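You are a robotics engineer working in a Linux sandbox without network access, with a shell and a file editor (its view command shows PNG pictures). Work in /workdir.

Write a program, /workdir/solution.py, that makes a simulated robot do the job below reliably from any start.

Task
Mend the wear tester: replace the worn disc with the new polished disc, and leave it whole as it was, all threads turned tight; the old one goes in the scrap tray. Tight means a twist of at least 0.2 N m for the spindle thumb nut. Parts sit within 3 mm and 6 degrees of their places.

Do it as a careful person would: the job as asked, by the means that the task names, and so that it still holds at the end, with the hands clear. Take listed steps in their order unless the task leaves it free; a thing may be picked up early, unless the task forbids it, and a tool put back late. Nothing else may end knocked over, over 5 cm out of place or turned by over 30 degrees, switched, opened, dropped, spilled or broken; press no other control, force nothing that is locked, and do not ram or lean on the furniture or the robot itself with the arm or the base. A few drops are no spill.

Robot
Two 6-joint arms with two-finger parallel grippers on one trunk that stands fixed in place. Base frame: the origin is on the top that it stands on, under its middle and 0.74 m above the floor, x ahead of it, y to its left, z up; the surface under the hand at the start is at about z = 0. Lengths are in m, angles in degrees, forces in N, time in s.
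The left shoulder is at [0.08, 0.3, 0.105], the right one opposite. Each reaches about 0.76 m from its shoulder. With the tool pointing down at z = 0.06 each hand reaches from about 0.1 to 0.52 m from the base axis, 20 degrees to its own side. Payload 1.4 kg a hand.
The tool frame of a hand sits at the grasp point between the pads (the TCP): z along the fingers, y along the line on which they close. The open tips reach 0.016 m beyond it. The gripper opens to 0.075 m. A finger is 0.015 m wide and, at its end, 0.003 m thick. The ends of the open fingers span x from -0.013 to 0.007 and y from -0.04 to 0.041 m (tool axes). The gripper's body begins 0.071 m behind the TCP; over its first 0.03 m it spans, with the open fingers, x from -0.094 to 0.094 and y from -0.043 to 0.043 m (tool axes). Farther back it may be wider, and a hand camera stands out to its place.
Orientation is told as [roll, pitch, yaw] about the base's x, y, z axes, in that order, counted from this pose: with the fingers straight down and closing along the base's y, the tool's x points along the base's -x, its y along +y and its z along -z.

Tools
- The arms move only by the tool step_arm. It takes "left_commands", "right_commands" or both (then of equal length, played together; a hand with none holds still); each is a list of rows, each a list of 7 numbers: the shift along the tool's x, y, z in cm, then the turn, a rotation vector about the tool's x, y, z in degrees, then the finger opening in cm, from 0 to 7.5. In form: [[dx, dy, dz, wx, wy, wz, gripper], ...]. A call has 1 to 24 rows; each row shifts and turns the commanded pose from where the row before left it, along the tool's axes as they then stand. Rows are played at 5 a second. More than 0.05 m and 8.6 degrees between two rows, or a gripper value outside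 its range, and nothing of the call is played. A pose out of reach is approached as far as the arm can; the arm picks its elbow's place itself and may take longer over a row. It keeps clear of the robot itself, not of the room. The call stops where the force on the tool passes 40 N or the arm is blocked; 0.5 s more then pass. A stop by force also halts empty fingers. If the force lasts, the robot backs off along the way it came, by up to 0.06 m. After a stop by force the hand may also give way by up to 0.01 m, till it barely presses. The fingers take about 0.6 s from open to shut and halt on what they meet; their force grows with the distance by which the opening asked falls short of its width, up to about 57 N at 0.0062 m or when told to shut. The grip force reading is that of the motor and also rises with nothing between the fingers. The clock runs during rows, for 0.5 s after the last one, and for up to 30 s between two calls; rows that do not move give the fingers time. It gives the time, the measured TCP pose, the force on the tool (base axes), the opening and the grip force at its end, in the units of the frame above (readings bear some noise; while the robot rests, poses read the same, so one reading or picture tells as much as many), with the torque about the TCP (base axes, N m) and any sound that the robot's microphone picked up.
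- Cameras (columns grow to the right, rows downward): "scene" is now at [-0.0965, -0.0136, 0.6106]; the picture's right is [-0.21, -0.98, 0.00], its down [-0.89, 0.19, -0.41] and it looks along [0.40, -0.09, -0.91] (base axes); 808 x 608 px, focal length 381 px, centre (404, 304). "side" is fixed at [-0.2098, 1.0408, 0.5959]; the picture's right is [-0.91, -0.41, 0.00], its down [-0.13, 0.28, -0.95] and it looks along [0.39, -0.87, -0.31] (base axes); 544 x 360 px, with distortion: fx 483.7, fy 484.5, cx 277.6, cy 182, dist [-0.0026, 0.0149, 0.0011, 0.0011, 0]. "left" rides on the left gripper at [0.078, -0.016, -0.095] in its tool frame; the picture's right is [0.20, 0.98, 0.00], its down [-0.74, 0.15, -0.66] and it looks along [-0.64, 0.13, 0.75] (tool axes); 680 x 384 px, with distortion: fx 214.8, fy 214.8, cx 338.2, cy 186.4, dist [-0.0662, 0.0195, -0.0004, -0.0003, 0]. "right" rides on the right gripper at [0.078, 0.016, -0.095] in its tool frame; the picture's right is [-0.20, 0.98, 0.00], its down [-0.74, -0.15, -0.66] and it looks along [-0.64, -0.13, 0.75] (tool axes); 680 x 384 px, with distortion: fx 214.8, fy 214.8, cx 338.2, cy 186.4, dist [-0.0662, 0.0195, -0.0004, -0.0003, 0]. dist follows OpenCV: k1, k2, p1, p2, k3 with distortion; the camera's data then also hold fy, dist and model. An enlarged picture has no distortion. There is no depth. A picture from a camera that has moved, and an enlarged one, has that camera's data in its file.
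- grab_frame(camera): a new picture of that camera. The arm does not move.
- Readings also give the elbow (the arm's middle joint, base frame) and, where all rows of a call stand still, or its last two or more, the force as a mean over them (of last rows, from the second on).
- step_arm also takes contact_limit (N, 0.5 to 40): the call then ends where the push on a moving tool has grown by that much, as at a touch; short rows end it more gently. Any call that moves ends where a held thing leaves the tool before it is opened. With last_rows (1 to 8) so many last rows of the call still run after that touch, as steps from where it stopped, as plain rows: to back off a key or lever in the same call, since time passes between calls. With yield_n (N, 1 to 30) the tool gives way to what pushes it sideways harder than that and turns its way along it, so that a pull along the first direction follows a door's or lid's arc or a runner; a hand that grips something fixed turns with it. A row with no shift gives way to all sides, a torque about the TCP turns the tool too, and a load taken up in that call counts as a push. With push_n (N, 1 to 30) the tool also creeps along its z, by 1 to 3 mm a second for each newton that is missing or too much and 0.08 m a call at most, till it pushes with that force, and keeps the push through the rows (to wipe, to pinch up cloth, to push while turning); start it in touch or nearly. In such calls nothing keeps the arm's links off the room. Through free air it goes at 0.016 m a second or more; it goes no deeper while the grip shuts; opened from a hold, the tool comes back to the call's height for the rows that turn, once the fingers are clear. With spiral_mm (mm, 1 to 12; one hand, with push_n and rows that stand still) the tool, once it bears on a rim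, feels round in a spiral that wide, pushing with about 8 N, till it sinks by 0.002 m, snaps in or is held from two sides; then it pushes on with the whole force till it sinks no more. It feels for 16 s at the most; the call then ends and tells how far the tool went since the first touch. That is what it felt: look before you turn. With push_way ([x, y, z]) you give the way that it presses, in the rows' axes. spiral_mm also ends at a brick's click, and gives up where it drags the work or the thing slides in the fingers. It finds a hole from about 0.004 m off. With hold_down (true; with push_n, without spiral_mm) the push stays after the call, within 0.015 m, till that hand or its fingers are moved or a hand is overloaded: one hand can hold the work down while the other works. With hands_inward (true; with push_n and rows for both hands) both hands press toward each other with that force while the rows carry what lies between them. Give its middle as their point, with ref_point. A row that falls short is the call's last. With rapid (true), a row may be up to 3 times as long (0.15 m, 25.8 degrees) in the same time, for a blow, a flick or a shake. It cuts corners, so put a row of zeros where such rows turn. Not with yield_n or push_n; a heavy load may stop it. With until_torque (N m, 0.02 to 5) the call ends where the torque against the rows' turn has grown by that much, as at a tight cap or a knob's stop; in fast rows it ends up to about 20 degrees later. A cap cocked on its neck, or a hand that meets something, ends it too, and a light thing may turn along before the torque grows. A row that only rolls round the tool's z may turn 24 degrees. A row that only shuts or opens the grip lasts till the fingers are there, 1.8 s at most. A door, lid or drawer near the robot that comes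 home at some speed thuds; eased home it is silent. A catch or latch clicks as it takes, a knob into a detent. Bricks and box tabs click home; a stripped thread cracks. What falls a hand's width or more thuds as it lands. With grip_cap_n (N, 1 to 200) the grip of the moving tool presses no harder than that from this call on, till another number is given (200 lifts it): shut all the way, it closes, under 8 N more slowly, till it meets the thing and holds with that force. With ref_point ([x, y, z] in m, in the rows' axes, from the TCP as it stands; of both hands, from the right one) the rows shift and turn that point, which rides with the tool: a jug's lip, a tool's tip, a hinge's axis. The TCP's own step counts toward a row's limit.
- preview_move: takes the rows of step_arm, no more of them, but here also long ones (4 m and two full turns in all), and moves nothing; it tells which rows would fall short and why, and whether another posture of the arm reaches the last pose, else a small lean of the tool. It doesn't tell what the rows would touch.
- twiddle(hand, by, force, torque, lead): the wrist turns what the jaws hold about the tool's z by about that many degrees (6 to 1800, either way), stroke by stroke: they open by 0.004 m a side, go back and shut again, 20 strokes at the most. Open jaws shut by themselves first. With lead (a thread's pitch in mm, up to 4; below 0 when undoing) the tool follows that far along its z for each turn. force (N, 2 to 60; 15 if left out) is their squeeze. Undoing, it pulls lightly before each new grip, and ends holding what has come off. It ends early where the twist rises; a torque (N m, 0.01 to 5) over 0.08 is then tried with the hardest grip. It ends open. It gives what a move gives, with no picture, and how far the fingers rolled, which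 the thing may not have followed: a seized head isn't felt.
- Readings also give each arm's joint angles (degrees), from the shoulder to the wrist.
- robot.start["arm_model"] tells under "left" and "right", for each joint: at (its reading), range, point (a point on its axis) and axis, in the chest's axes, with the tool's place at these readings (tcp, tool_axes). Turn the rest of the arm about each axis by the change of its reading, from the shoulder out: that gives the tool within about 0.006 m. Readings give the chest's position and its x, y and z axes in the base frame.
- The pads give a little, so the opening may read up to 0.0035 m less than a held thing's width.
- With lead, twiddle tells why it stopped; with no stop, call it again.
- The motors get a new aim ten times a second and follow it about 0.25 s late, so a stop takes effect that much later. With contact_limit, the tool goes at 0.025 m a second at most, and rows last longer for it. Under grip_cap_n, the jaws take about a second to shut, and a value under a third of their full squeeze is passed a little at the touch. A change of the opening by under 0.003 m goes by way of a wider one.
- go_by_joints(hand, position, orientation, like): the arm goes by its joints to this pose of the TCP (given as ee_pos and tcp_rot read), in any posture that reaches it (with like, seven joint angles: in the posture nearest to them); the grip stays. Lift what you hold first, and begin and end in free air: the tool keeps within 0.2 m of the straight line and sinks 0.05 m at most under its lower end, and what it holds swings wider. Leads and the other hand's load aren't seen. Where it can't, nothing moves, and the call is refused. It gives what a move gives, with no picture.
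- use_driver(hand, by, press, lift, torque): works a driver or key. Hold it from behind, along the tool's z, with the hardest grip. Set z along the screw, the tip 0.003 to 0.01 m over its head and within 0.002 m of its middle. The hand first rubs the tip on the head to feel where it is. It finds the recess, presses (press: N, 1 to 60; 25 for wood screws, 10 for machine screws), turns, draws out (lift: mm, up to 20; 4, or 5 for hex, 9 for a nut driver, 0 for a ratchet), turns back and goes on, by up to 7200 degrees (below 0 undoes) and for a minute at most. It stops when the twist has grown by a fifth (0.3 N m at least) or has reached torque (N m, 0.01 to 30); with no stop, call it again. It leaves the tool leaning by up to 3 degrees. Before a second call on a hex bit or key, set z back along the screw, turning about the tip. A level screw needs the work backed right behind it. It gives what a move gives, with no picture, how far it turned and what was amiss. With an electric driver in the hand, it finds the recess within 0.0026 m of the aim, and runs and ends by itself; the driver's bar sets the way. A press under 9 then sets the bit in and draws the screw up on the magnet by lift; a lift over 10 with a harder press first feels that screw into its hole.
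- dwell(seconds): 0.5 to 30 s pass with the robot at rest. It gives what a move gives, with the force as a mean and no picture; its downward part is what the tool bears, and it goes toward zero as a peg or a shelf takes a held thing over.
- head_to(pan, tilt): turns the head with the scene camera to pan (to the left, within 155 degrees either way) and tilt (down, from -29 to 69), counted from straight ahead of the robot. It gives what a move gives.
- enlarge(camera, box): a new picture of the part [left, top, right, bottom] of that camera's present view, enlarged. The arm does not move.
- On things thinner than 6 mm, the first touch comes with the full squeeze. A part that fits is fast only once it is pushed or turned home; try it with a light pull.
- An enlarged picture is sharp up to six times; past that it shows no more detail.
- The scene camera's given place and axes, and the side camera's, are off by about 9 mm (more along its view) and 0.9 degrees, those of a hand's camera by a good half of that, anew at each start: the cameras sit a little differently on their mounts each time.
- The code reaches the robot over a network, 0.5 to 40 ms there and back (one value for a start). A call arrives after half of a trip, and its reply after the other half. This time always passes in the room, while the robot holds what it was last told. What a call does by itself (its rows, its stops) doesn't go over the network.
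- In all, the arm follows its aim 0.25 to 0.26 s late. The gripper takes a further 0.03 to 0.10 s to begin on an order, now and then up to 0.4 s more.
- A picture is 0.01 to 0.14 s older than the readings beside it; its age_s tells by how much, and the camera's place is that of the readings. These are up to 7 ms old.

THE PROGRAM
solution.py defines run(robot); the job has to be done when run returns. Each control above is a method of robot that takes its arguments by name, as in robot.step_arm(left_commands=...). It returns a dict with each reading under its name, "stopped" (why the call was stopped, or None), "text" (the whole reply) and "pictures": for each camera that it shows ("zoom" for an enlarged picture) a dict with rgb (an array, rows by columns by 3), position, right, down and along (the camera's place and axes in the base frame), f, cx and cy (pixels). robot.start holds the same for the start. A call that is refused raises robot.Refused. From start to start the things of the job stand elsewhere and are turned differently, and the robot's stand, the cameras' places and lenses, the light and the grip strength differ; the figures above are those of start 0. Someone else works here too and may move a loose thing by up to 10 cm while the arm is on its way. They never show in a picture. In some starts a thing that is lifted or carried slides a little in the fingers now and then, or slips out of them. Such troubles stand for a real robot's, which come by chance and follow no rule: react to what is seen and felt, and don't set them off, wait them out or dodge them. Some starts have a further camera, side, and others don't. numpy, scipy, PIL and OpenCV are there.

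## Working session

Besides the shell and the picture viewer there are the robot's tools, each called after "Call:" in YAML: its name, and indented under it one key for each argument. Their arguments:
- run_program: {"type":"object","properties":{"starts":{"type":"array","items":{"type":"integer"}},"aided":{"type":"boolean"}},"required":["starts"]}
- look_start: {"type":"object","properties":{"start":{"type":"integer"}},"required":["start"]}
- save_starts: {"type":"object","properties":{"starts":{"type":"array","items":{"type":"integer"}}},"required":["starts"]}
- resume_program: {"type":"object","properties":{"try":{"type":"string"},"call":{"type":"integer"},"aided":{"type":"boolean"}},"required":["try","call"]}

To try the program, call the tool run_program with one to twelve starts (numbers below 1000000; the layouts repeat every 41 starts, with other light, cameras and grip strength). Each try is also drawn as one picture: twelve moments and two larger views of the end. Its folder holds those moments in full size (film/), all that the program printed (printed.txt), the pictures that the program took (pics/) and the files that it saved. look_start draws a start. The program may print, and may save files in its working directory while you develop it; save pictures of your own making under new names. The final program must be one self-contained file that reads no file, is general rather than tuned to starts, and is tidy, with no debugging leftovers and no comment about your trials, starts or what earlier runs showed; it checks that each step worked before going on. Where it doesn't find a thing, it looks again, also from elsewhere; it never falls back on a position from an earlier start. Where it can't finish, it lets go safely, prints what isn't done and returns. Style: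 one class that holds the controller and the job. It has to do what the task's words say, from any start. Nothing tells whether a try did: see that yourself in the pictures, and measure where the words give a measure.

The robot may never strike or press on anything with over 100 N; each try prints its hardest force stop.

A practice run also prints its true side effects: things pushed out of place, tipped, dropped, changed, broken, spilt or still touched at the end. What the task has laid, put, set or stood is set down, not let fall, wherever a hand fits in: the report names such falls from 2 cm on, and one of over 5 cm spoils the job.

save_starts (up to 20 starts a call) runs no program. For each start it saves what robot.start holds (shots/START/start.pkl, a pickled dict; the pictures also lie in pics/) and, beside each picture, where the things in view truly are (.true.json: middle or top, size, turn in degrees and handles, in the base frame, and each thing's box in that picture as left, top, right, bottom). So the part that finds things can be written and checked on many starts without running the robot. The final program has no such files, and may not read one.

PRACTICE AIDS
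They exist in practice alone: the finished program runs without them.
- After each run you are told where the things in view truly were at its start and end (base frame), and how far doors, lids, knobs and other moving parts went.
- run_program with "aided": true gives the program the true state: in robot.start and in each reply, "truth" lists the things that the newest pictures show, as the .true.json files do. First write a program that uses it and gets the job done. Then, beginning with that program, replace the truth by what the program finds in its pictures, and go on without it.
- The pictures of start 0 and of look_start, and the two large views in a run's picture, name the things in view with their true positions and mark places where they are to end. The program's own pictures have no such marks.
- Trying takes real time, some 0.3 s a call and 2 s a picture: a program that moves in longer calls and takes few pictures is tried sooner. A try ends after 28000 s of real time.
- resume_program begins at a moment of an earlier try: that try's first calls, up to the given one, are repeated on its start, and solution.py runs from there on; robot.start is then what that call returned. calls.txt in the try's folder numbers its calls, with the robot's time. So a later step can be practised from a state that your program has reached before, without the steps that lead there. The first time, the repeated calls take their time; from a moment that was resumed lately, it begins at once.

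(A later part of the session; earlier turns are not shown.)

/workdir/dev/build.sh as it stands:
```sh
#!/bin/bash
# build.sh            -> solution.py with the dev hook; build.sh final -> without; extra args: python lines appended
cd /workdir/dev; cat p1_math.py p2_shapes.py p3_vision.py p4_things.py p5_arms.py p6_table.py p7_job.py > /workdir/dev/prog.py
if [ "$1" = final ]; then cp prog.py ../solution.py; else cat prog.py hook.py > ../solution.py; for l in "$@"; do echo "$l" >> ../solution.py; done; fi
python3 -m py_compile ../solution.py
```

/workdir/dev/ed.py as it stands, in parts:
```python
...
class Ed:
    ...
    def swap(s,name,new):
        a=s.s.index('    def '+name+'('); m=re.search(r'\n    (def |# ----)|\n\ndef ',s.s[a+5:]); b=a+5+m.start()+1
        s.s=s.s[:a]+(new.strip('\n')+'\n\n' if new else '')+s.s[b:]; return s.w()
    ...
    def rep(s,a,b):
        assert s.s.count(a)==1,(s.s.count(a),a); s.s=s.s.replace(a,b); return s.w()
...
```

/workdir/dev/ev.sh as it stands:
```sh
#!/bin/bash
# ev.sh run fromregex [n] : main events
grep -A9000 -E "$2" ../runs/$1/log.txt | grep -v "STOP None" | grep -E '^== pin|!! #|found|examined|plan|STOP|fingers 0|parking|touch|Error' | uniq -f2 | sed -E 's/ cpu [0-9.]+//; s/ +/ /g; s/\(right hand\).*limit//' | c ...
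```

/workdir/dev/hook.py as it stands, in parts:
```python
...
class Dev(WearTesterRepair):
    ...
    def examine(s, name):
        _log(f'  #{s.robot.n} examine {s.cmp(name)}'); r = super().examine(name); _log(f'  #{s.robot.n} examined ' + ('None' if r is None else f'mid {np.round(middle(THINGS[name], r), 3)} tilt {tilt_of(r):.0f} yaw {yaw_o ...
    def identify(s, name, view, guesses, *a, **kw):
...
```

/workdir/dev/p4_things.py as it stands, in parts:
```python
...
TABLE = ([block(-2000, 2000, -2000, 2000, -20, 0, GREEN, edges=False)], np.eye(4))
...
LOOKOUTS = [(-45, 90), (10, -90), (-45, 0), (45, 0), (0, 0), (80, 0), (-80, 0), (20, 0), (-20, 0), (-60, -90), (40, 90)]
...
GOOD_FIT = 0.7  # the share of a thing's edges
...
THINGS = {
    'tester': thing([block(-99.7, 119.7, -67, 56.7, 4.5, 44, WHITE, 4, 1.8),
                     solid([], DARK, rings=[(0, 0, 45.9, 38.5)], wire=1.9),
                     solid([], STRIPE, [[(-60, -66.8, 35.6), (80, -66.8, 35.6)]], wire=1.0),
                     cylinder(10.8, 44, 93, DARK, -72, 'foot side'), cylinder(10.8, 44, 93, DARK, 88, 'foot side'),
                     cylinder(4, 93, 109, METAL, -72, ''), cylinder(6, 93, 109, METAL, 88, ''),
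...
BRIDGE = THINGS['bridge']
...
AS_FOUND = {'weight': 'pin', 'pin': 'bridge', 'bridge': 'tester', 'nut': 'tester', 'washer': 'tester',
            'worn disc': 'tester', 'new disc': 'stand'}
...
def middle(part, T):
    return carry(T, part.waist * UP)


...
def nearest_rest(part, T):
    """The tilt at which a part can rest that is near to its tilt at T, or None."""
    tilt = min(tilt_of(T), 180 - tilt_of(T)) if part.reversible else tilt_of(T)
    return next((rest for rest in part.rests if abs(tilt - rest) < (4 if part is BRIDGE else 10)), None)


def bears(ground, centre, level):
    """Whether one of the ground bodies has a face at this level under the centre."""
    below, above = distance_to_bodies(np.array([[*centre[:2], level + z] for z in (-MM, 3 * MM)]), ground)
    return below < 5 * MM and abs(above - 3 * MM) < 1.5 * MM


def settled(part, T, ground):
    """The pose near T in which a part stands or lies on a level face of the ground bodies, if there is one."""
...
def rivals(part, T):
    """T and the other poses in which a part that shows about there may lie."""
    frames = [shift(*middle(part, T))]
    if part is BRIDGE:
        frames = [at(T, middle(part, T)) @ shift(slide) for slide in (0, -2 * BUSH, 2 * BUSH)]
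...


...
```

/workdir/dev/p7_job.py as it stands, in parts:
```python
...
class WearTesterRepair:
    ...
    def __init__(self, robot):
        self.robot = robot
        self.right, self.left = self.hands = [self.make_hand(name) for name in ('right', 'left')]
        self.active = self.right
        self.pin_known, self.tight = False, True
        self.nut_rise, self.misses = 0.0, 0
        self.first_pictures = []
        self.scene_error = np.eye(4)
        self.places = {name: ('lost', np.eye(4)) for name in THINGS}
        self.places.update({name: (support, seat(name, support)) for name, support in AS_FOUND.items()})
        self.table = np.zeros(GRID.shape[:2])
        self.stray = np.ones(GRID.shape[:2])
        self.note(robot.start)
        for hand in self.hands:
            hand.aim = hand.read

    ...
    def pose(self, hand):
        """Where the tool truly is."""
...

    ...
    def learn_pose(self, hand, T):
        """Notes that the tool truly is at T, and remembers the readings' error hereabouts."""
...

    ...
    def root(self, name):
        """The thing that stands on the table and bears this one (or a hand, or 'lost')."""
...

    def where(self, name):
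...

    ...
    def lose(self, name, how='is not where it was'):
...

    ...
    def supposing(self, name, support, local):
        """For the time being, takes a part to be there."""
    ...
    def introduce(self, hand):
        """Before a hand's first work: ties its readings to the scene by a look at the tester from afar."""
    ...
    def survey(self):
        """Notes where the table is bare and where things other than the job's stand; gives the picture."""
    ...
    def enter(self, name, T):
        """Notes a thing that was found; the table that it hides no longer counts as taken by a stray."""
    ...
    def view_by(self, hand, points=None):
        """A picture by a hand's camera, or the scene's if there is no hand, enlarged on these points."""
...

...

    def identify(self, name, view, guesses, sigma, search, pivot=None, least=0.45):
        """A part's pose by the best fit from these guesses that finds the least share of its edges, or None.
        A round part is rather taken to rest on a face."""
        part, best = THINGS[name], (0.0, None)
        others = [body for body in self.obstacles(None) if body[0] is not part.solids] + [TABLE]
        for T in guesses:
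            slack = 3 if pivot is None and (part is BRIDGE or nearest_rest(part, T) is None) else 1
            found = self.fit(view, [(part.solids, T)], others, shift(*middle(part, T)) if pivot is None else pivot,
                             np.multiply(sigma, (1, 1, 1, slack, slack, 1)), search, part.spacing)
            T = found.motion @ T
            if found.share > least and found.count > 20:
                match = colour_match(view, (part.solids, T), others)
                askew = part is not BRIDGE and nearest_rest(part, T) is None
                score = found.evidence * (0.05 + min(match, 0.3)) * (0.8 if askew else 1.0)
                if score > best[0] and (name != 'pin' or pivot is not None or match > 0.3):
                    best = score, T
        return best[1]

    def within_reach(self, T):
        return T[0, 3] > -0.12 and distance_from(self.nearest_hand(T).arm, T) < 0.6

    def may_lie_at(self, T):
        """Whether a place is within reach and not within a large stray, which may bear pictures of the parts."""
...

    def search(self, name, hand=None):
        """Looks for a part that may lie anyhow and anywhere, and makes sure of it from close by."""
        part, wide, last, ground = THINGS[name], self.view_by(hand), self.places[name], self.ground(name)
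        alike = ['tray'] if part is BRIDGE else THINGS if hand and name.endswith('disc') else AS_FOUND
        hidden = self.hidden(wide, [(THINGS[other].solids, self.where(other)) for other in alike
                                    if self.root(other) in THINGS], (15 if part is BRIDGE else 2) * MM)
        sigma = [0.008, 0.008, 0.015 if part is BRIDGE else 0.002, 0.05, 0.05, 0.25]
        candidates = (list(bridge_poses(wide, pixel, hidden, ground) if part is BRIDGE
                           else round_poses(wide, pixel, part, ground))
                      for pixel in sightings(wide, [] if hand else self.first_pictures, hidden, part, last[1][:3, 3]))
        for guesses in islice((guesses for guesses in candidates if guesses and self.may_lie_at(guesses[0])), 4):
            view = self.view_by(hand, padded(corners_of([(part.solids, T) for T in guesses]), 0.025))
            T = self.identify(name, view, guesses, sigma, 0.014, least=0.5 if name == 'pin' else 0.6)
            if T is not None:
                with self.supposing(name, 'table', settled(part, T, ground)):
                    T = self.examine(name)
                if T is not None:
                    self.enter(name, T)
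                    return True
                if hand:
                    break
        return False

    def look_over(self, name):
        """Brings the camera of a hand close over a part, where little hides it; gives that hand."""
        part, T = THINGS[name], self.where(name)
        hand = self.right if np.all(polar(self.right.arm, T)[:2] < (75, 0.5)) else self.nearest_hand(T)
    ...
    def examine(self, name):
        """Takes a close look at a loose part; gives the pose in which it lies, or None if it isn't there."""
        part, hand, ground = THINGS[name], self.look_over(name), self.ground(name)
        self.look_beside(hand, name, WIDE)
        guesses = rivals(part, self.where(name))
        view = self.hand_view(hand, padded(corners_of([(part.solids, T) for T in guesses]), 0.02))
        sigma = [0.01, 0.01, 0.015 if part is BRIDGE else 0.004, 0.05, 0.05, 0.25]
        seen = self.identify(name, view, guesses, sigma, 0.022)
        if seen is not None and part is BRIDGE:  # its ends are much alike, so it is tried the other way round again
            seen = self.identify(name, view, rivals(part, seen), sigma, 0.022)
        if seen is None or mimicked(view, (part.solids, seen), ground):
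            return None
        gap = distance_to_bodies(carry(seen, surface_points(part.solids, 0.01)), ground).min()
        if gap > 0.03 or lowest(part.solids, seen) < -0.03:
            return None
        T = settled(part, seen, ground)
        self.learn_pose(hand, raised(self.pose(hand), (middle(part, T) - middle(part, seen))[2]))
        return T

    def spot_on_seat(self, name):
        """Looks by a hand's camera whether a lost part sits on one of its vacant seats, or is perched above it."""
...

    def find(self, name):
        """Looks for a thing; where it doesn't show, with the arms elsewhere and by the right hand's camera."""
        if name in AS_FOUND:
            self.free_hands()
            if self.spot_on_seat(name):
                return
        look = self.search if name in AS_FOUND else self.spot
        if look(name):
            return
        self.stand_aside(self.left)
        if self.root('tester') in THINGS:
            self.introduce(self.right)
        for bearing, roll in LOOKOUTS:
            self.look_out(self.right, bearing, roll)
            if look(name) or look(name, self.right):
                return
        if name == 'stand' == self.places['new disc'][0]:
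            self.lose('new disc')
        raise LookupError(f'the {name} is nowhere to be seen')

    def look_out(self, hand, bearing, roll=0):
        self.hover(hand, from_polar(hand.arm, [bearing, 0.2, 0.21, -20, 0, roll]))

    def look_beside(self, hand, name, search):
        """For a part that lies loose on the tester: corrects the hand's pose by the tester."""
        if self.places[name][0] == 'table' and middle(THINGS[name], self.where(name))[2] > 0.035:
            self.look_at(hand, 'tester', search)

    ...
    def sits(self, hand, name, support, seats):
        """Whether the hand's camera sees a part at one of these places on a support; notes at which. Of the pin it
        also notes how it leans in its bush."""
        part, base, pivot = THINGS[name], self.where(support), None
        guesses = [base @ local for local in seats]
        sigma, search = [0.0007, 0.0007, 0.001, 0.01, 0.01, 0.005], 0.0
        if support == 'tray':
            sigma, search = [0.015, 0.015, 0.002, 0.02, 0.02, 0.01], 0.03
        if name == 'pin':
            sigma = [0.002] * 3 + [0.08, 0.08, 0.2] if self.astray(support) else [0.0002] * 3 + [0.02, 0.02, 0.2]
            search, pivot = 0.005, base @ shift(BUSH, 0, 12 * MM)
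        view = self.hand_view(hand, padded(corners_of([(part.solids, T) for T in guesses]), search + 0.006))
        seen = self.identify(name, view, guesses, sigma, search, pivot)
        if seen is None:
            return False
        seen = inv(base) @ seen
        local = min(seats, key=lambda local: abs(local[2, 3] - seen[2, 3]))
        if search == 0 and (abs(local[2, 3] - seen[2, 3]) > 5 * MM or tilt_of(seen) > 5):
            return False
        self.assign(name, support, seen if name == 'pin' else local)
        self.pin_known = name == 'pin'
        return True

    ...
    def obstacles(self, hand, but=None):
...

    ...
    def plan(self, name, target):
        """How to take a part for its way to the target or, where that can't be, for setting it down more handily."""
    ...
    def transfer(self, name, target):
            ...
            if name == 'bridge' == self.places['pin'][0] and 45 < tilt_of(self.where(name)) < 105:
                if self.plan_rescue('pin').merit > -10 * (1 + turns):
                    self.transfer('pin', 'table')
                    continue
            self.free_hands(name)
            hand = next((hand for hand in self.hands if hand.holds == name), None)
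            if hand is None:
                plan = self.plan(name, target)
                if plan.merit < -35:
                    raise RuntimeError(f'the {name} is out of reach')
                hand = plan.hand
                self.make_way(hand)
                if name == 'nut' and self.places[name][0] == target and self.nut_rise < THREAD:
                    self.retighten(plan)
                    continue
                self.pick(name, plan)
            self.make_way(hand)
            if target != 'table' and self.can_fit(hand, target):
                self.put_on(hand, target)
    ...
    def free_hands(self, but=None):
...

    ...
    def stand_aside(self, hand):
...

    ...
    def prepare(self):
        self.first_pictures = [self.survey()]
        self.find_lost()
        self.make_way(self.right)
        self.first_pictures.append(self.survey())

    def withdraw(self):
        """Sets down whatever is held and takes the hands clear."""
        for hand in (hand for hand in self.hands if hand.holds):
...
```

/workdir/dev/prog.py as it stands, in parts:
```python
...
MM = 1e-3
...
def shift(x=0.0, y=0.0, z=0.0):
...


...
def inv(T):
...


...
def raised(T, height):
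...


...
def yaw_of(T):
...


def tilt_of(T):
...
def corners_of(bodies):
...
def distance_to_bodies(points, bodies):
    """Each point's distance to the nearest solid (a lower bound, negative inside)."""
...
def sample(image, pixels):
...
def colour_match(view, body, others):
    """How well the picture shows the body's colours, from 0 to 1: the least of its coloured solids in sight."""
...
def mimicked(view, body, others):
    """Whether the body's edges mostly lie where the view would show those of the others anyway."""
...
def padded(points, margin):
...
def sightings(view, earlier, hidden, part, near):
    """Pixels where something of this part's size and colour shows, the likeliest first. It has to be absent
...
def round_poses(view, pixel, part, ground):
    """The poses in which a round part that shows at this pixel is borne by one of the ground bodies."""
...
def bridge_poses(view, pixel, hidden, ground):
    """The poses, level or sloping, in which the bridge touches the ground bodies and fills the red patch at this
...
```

View /workdir/dev/m.png

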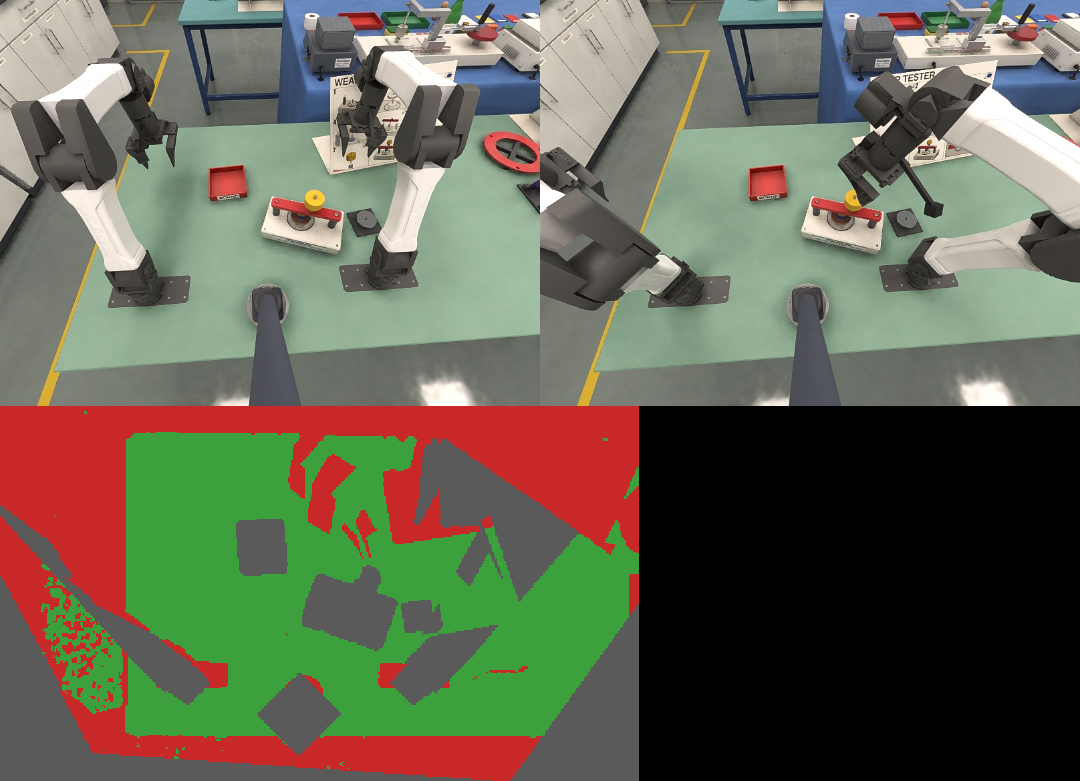

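```bash
cd /workdir/dev; mkdir -p bak35; cp p*.py hook.py bak35/; cat > e_17.py <<'E'
from ed import Ed
Ed('p4_things.py').rep("""for z in (-MM, 3 * MM)]), ground)
    return below < 5 * MM and abs(above - 3 * MM) < 1.5 * MM""","""for z in (-MM, 4 * MM)]), ground)
    return below < 5 * MM and abs(above - 4 * MM) < 1.5 * MM""")
e=Ed('p7_job.py')
e.swap('identify','''
    def identify(self, name, view, guesses, sigma, search, pivot=None, least=0.45):
        """A part's best fit from these guesses that finds the least share of its edges, or None.
        A round part is rather taken to rest on a face."""
        part, fits = THINGS[name], []
        others = [body for body in self.obstacles(None) if body[0] is not part.solids]
        for T in guesses:
            slack = 3 if pivot is None and (part is BRIDGE or nearest_rest(part, T) is None) else 1
            found = self.fit(view, [(part.solids, T)], others + [TABLE],
                             shift(*middle(part, T)) if pivot is None else pivot,
                             np.multiply(sigma, (1, 1, 1, slack, slack, 1)), search, part.spacing)
            T = found.motion @ T
            buried = distance_to_bodies(middle(part, T)[None], others)[0] < -8 * MM
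            if found.share > least and found.count > 20 and found.evidence > 0 and not buried:
                match = colour_match(view, (part.solids, T), others + [TABLE])
                askew = part is not BRIDGE and nearest_rest(part, T) is None
                score = found.evidence * (0.05 + min(match, 0.3)) * (0.8 if askew else 1.0)
                if name != 'pin' or pivot is not None or match > 0.3:
                    fits.append(NS(pose=T, score=score, share=found.share))
        return max(fits, key=lambda fit: fit.score, default=None)
''')
e.swap('search','''
    def search(self, name, hand=None):
        """Looks for a part that may lie anyhow and anywhere, and follows up new leads from close by; tells whether
        one was beyond doubt."""
        part, wide, last, ground = THINGS[name], self.view_by(hand), self.places[name], self.ground(name)
        alike = ['tray'] if part is BRIDGE else THINGS if hand and name.endswith('disc') else AS_FOUND
        hidden = self.hidden(wide, [(THINGS[other].solids, self.where(other)) for other in alike
                                    if self.root(other) in THINGS], (15 if part is BRIDGE else 2) * MM)
        sigma, fits = [0.008, 0.008, 0.015 if part is BRIDGE else 0.002, 0.05, 0.05, 0.25], []
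        candidates = (list(bridge_poses(wide, pixel, hidden, ground) if part is BRIDGE
                           else round_poses(wide, pixel, part, ground))
                      for pixel in sightings(wide, [] if hand else self.first_pictures, hidden, part, last[1][:3, 3]))
        for guesses in islice((guesses for guesses in candidates if guesses and self.may_lie_at(guesses[0])), 4):
            view = self.view_by(hand, padded(corners_of([(part.solids, T) for T in guesses]), 0.025))
            fits.append(self.identify(name, view, guesses, sigma, 0.014, least=0.5 if name == 'pin' else 0.6))
        for fit in sorted(filter(None, fits), key=lambda fit: -fit.score):
            T = settled(part, fit.pose, ground)
            if all(np.linalg.norm(middle(part, T) - lead.place) > 0.012 for lead in self.leads):
                with self.supposing(name, 'table', T):
                    close = self.examine(name)
                self.leads.append(NS(place=middle(part, T), fit=close))
                if close and close.share > GOOD_FIT:
                    self.enter(name, close.pose)
                    return True
        return False
''')
e.rep('''gives the pose in which it lies, or None if it isn't there."""''','''gives the fit of how it lies, or None if it isn't there."""''')
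e.rep('''        seen = self.identify(name, view, guesses, sigma, 0.022)
        if seen is not None and part is BRIDGE:  # its ends are much alike, so it is tried the other way round again
            seen = self.identify(name, view, rivals(part, seen), sigma, 0.022)
        if seen is None or mimicked(view, (part.solids, seen), ground):
            return None
        gap =''','''        fit = self.identify(name, view, guesses, sigma, 0.022)
        if fit and part is BRIDGE:  # its ends are much alike, so it is tried the other way round again
            fit = self.identify(name, view, rivals(part, fit.pose), sigma, 0.022)
        if not fit or mimicked(view, (part.solids, fit.pose), ground):
            return None
        seen, fit.pose = fit.pose, settled(part, fit.pose, ground)
        gap =''')
e.rep('''        T = settled(part, seen, ground)
        self.learn_pose(hand, raised(self.pose(hand), (middle(part, T) - middle(part, seen))[2]))
        return T
''','''        self.learn_pose(hand, raised(self.pose(hand), (middle(part, fit.pose) - middle(part, seen))[2]))
        return fit
''')
e.swap('find','''
    def find(self, name):
        """Looks for a thing; where it doesn't show, with the arms elsewhere and by the right hand's camera.
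        A doubtful find counts only once there is no better one anywhere."""
        self.leads = []
        if name in AS_FOUND:
            self.free_hands()
            if self.spot_on_seat(name):
                return
        look = self.search if name in AS_FOUND else self.spot
        if look(name):
            return
        self.stand_aside(self.left)
        if self.root('tester') in THINGS:
            self.introduce(self.right)
        for bearing, roll in LOOKOUTS:
            self.look_out(self.right, bearing, roll)
            if look(name) or look(name, self.right):
                return
        doubtful = [lead.fit for lead in self.leads if lead.fit]
        if doubtful:
            self.enter(name, max(doubtful, key=lambda fit: fit.score).pose)
        elif name == 'stand' == self.places['new disc'][0]:
            self.lose('new disc')
        else:
            raise LookupError(f'the {name} is nowhere to be seen')
''')
e.rep('''        seen = self.identify(name, view, guesses, sigma, search, pivot)
        if seen is None:
            return False
        seen = inv(base) @ seen
''','''        fit = self.identify(name, view, guesses, sigma, search, pivot)
        if not fit:
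            return False
        seen = inv(base) @ fit.pose
''')
e.rep('''            T = self.examine(name)
            if T is None:
                self.lose(name)
            self.enter(name, T)
''','''            fit = self.examine(name)
            if not fit:
                self.lose(name)
            self.enter(name, fit.pose)
''')
e.rep('''        self.first_pictures = []
''','''        self.first_pictures, self.leads = [], []
''')
e.rep('''                if plan.merit < -35:
                    raise RuntimeError(f'the {name} is out of reach')
''','''                if plan.merit < -35:
                    self.lose(self.root(name), 'is out of reach')
''')
e.rep('''        self.first_pictures.append(self.survey())
''','''        self.first_pictures.append(self.survey())
        self.look_out(self.right, -80)
        self.first_pictures.append(self.survey())
''')
h=Ed('hook.py')
h.rep("""f'mid {np.round(middle(THINGS[name], r), 3)} tilt {tilt_of(r):.0f} yaw {yaw_of(r):.0f} | '""","""f'mid {np.round(middle(THINGS[name], r.pose), 3)} tilt {tilt_of(r.pose):.0f} yaw {yaw_of(r.pose):.0f} sh {r.share:.2f} sc {r.score:.1f} | '""")
E
python3 e_17.py && ./build.sh && grep -n "self.lose(self.root(name), 'is out" -B8 -A6 p7_job.py
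```

```text
1001-                if self.plan_rescue('pin').merit > -10 * (1 + turns):
1002-                    self.transfer('pin', 'table')
1003-                    continue
1004-            self.free_hands(name)
1005-            hand = next((hand for hand in self.hands if hand.holds == name), None)
1006-            if hand is None:
1007-                plan = self.plan(name, target)
1008-                if plan.merit < -35:
1009:                    self.lose(self.root(name), 'is out of reach')
1010-                hand = plan.hand
1011-                self.make_way(hand)
1012-                if name == 'nut' and self.places[name][0] == target and self.nut_rise < THREAD:
1013-                    self.retighten(plan)
1014-                    continue
1015-                self.pick(name, plan)
```

```bash
cd /workdir/dev; ls ../runs/035_start222/state_* ../runs/035_start244/state_* | xargs -n1 basename | tr '\n' ' '; ./build.sh "RESUME='/workdir/runs/035_start222/state_350.pkl'"
```

```text
state_13.pkl state_147.pkl state_167.pkl state_194.pkl state_220.pkl state_244.pkl state_31.pkl state_335.pkl state_350.pkl state_52.pkl state_13.pkl state_143.pkl state_150.pkl state_167.pkl state_196.pkl state_210.pkl state_222.pkl state_224.pkl state_226.pkl state_228.pkl state_230.pkl state_232.pkl state_31.pkl state_53.pkl 
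```

Call:
resume_program:
  try: "035_start222"
  call: 350

```text
start 222: the program ran to its end; ended at 762 s after 74 calls; force stops 0; side effects: none; picture: runs/036_start222/film.png
truly, at the start (base frame, m): wear tester base middle [0.217, -0.116, 0.055], turned -108.0 degrees; polished disc middle [0.222, -0.308, 0.02], turned -81.0 degrees; clamp washer middle [0.225, -0.108, 0.07], turned -108.0 degrees; pin bridge middle [0.222, -0.116, 0.105], turned -108.0 degrees; wear pin middle [0.217, -0.13, 0.117], turned -108.0 degrees; pin weight middle [0.217, -0.13, 0.148], turned -108.0 degrees; spindle thumb nut middle [0.225, -0.108, 0.081], turned -108.0 degrees; worn disc middle [0.225, -0.108, 0.062], turned -108.0 degrees; scrap tray floor top [0.394, 0.11, 0.004], turned -86.0 degrees; leaflet middle [0.542, -0.432, 0.133], turned -80.0 degrees; disc stand middle [0.222, -0.308, 0.012], turned -81.0 degrees; scrap tray middle [0.394, 0.11, 0.014], turned -86.0 degrees
truly, at the end (base frame, m): wear tester base middle [0.217, -0.116, 0.055], turned -108.0 degrees; polished disc middle [0.224, -0.108, 0.062], turned -69.0 degrees; clamp washer middle [0.225, -0.109, 0.07], turned -118.0 degrees; pin bridge middle [0.222, -0.116, 0.105], turned -108.0 degrees; wear pin middle [0.217, -0.131, 0.117], turned -111.0 degrees; pin weight middle [0.217, -0.13, 0.148], turned -102.0 degrees; spindle thumb nut middle [0.225, -0.108, 0.081], turned 82.0 degrees; worn disc middle [0.399, 0.106, 0.008], turned -90.0 degrees; scrap tray floor top [0.393, 0.109, 0.004], turned -86.0 degrees; disc stand middle [0.22, -0.309, 0.012], turned -81.0 degrees; leaflet middle [0.542, -0.432, 0.133], turned -80.0 degrees
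calls 424 t 762.2 cpu 98
```

```bash
cd /workdir/dev; W=170 ./ev.sh 036_start222 "==" 30; ./build.sh "RESUME='/workdir/runs/035_start244/state_210.pkl'"
```

```text
 #361 examined None
 #374 examined mid [ 0.058 -0.612 0.006] tilt 0 yaw 90 sh 0.83 sc 17.1 | truth None tilt None yaw None
 #374 found bridge table mid [ 0.058 -0.612 0.006] tilt 0 yaw 90 | truth None tilt None yaw None
 #377 found pin bridge mid [ 0.056 -0.597 0.061] tilt 2 yaw 88 | truth None tilt None yaw None
 plan merit 10.3 right [-91 326 18 -5 0 1] w 28 down 0->0
 #383 fingers 0 gap 27.7 force 55.2 F[-0.1, -0.9, -0.1]
 #395 touch high -0.1 off[0.9 -0.6 -0.0|0.3 -0.6 0.1]
 plan merit 10.5 right [ 75 366 20 -20 0 0] w 48 down 0->0
 #406 fingers 0 gap 46.8 force 56.1 F[0.6, -1.6, -0.6]
 #418 touch high 0.7 off[-0.3 -1.0 0.9|1.0 -0.9 -0.1]
```

Call:
resume_program:
  try: "035_start244"
  call: 210

```text
start 244: the program ran to its end; ended at 712 s after 227 calls; force stops 0; side effects: none; picture: runs/037_start244/film.png
truly, at the start (base frame, m): wear tester base middle [0.177, -0.045, 0.055], turned -87.0 degrees; polished disc middle [0.163, -0.218, 0.02], turned -93.0 degrees; clamp washer middle [0.182, -0.034, 0.07], turned -87.0 degrees; pin bridge middle [0.182, -0.042, 0.105], turned -87.0 degrees; wear pin middle [0.183, -0.057, 0.117], turned -87.0 degrees; pin weight middle [0.183, -0.057, 0.148], turned -87.0 degrees; spindle thumb nut middle [0.181, -0.034, 0.081], turned -87.0 degrees; worn disc middle [0.182, -0.034, 0.062], turned -87.0 degrees; scrap tray floor top [0.353, 0.112, 0.004], turned -121.0 degrees; leaflet middle [0.507, -0.304, 0.133], turned -104.0 degrees; scrap tray middle [0.353, 0.112, 0.014], turned -121.0 degrees; disc stand middle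 [0.163, -0.218, 0.012], turned -93.0 degrees
truly, at the end (base frame, m): wear tester base middle [0.177, -0.045, 0.055], turned -87.0 degrees; polished disc middle [0.182, -0.034, 0.062], turned 72.0 degrees; clamp washer middle [0.181, -0.035, 0.07], turned -78.0 degrees; pin bridge middle [0.182, -0.043, 0.105], turned -87.0 degrees; wear pin middle [0.183, -0.057, 0.117], turned -87.0 degrees; pin weight middle [0.184, -0.057, 0.148], turned -87.0 degrees; spindle thumb nut middle [0.181, -0.035, 0.081], turned -149.0 degrees; worn disc middle [0.353, 0.111, 0.008], turned -112.0 degrees; scrap tray floor top [0.353, 0.112, 0.004], turned -121.0 degrees; disc stand middle [0.156, -0.211, 0.012], turned -91.0 degrees; leaflet middle [0.507, -0.304, 0.133], turned -104.0 degrees; purple exposure panel middle [0.308, -0.793, 0.068], turned -90.0 degrees; scrap tray middle [0.353, 0.112, 0.014], turned -121.0 degrees
calls 437 t 712.0 cpu 43
```

```bash
cd /workdir/dev; W=170 ./ev.sh 037_start244 "==" 12; grep -h "TEST DROP" ../runs/0[23]*/log.txt | sed -E 's/#[0-9]+//' | sort | uniq -c
```

```text
 #227 examined mid [ 0.274 -0.209 0.004] tilt 0 yaw 89 sh 0.93 sc 19.8 | truth None tilt None yaw None
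 #227 found new disc table mid [ 0.274 -0.209 0.004] tilt 0 yaw 89 | truth None tilt None yaw None
 plan merit 9.6 right [ 23 229 18 -14 -6 -23] w 58 down 0->0
 #233 fingers 0 gap 56.3 force 53.9 F[-0.3, -0.1, 1.1]
 #244 touch high 0.9 off[-1.5 -0.0 1.0|0.2 0.1 0.1]
 plan merit 10.5 right [ 35 386 17 0 0 10] w 28 down 0->0
 #254 fingers 0 gap 26.4 force 53.9 F[1.3, 0.8, 1.5]
 #265 touch high -0.5 off[-0.8 -0.3 -0.1|0.5 -0.2 0.3]
 plan merit 10.4 right [ 1 214 20 0 0 39] w 27 down 0->0
 #275 fingers 0 gap 25.4 force 54.4 F[-0.3, -0.1, 0.9]
 #307 fingers 0 gap 25.6 force 53.4 F[0.4, -0.6, 0.0]
 #313 fingers 0 gap 25.8 force 54.0 F[0.5, 2.6, 1.6]
     31 !! TEST DROP ('bridge', 'table') 
      5 !! TEST DROP ('bridge', 'tester') 
      4 !! TEST DROP ('new disc', 'tester') 
      6 !! TEST DROP ('nut', 'table') 
      3 !! TEST DROP ('washer', 'table') 
      1 !! TEST DROP ('washer', 'tester') 
      2 !! TEST DROP ('weight', 'pin') 
      6 !! TEST DROP ('weight', 'table') 
      5 !! TEST DROP ('worn disc', 'tray') 
```

```bash
cd /workdir/runs; for d in 02[1-9]_* 03[0-5]_*; do [ -f $d/log.txt ] || continue; grep -q "TEST DROP" $d/log.txt && continue; grep -h "^!! #.*slipped" $d/log.txt | while read l; do n=$(echo "$l" | sed -E 's/.*#([0-9]+).*/\1/'); s=$(awk -v n=$n '/^==/{split($5,a,"#"); if (a[2]<=n) last=$2" "$4" +"(n-a[2])} END{print last}' $d/log.txt); r=$(grep -h "#$n step_arm" $d/log.txt | grep -oE "row [0-9]+"); echo "$d $s $r"; done; done
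```

```text
021_start1 weight table +10 row 8
021_start15 new -> +132 row 8
021_start6 bridge tester +12 row 9
021_start7 worn -> +134 row 2
025_start102 bridge table +9 row 15
025_start107 weight pin +10 row 12
026_start151 nut tester +7 
026_start153 new -> +23 row 10
026_start154 worn -> +137 row 14
027_start7 worn -> +181 row 16
028_start5 new -> +141 row 19
028_start7 worn -> +181 row 17
035_start221 nut tester +17 row 2
035_start222 bridge tester +13 row 13
035_start244 new -> +141 
035_start244 new -> +208 row 11
```

```bash
cd /workdir/dev; cat > mkplan.py <<'E'
import sys,random
random.seed(int(sys.argv[1])); n=int(sys.argv[2]) if len(sys.argv)>2 else 4
L=random.sample([k for k in range(40) if k!=14],12); P={}
steps=eval(sys.argv[3]) if len(sys.argv)>3 else [0,2,3,4,5,6,7,8,9]
pool=[]
for l in L:
    s=set()
    while len(s)<n:
        if not pool: pool=random.sample(steps,len(steps))
        s.add(pool.pop())
    P[l]={k:int(random.choice([random.uniform(15,70),random.uniform(40,260)])) for k in sorted(s)}
print('PLAN='+str(P).replace(' ',''))
print(sorted(L),file=sys.stderr)
E
p=$(python3 mkplan.py 1 4); echo $p; ./build.sh "$p"
```

```text
PLAN={8:{3:54,5:64,7:42,9:52},37:{0:208,4:45,6:56,8:37},4:{2:254,4:61,7:203,8:78},17:{0:19,5:154,6:201,9:194},7:{3:249,4:40,7:36,8:163},32:{0:145,2:83,5:118,6:158},29:{3:61,4:139,5:28,9:33},31:{0:249,2:104,6:65,7:36},21:{0:27,4:75,7:88,8:182},12:{3:216,6:18,8:63,9:32},26:{2:24,4:35,5:46,9:246},6:{0:149,3:128,6:84,8:59}}[4, 6, 7, 8, 12, 17, 21, 26, 29, 31, 32, 37]
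```

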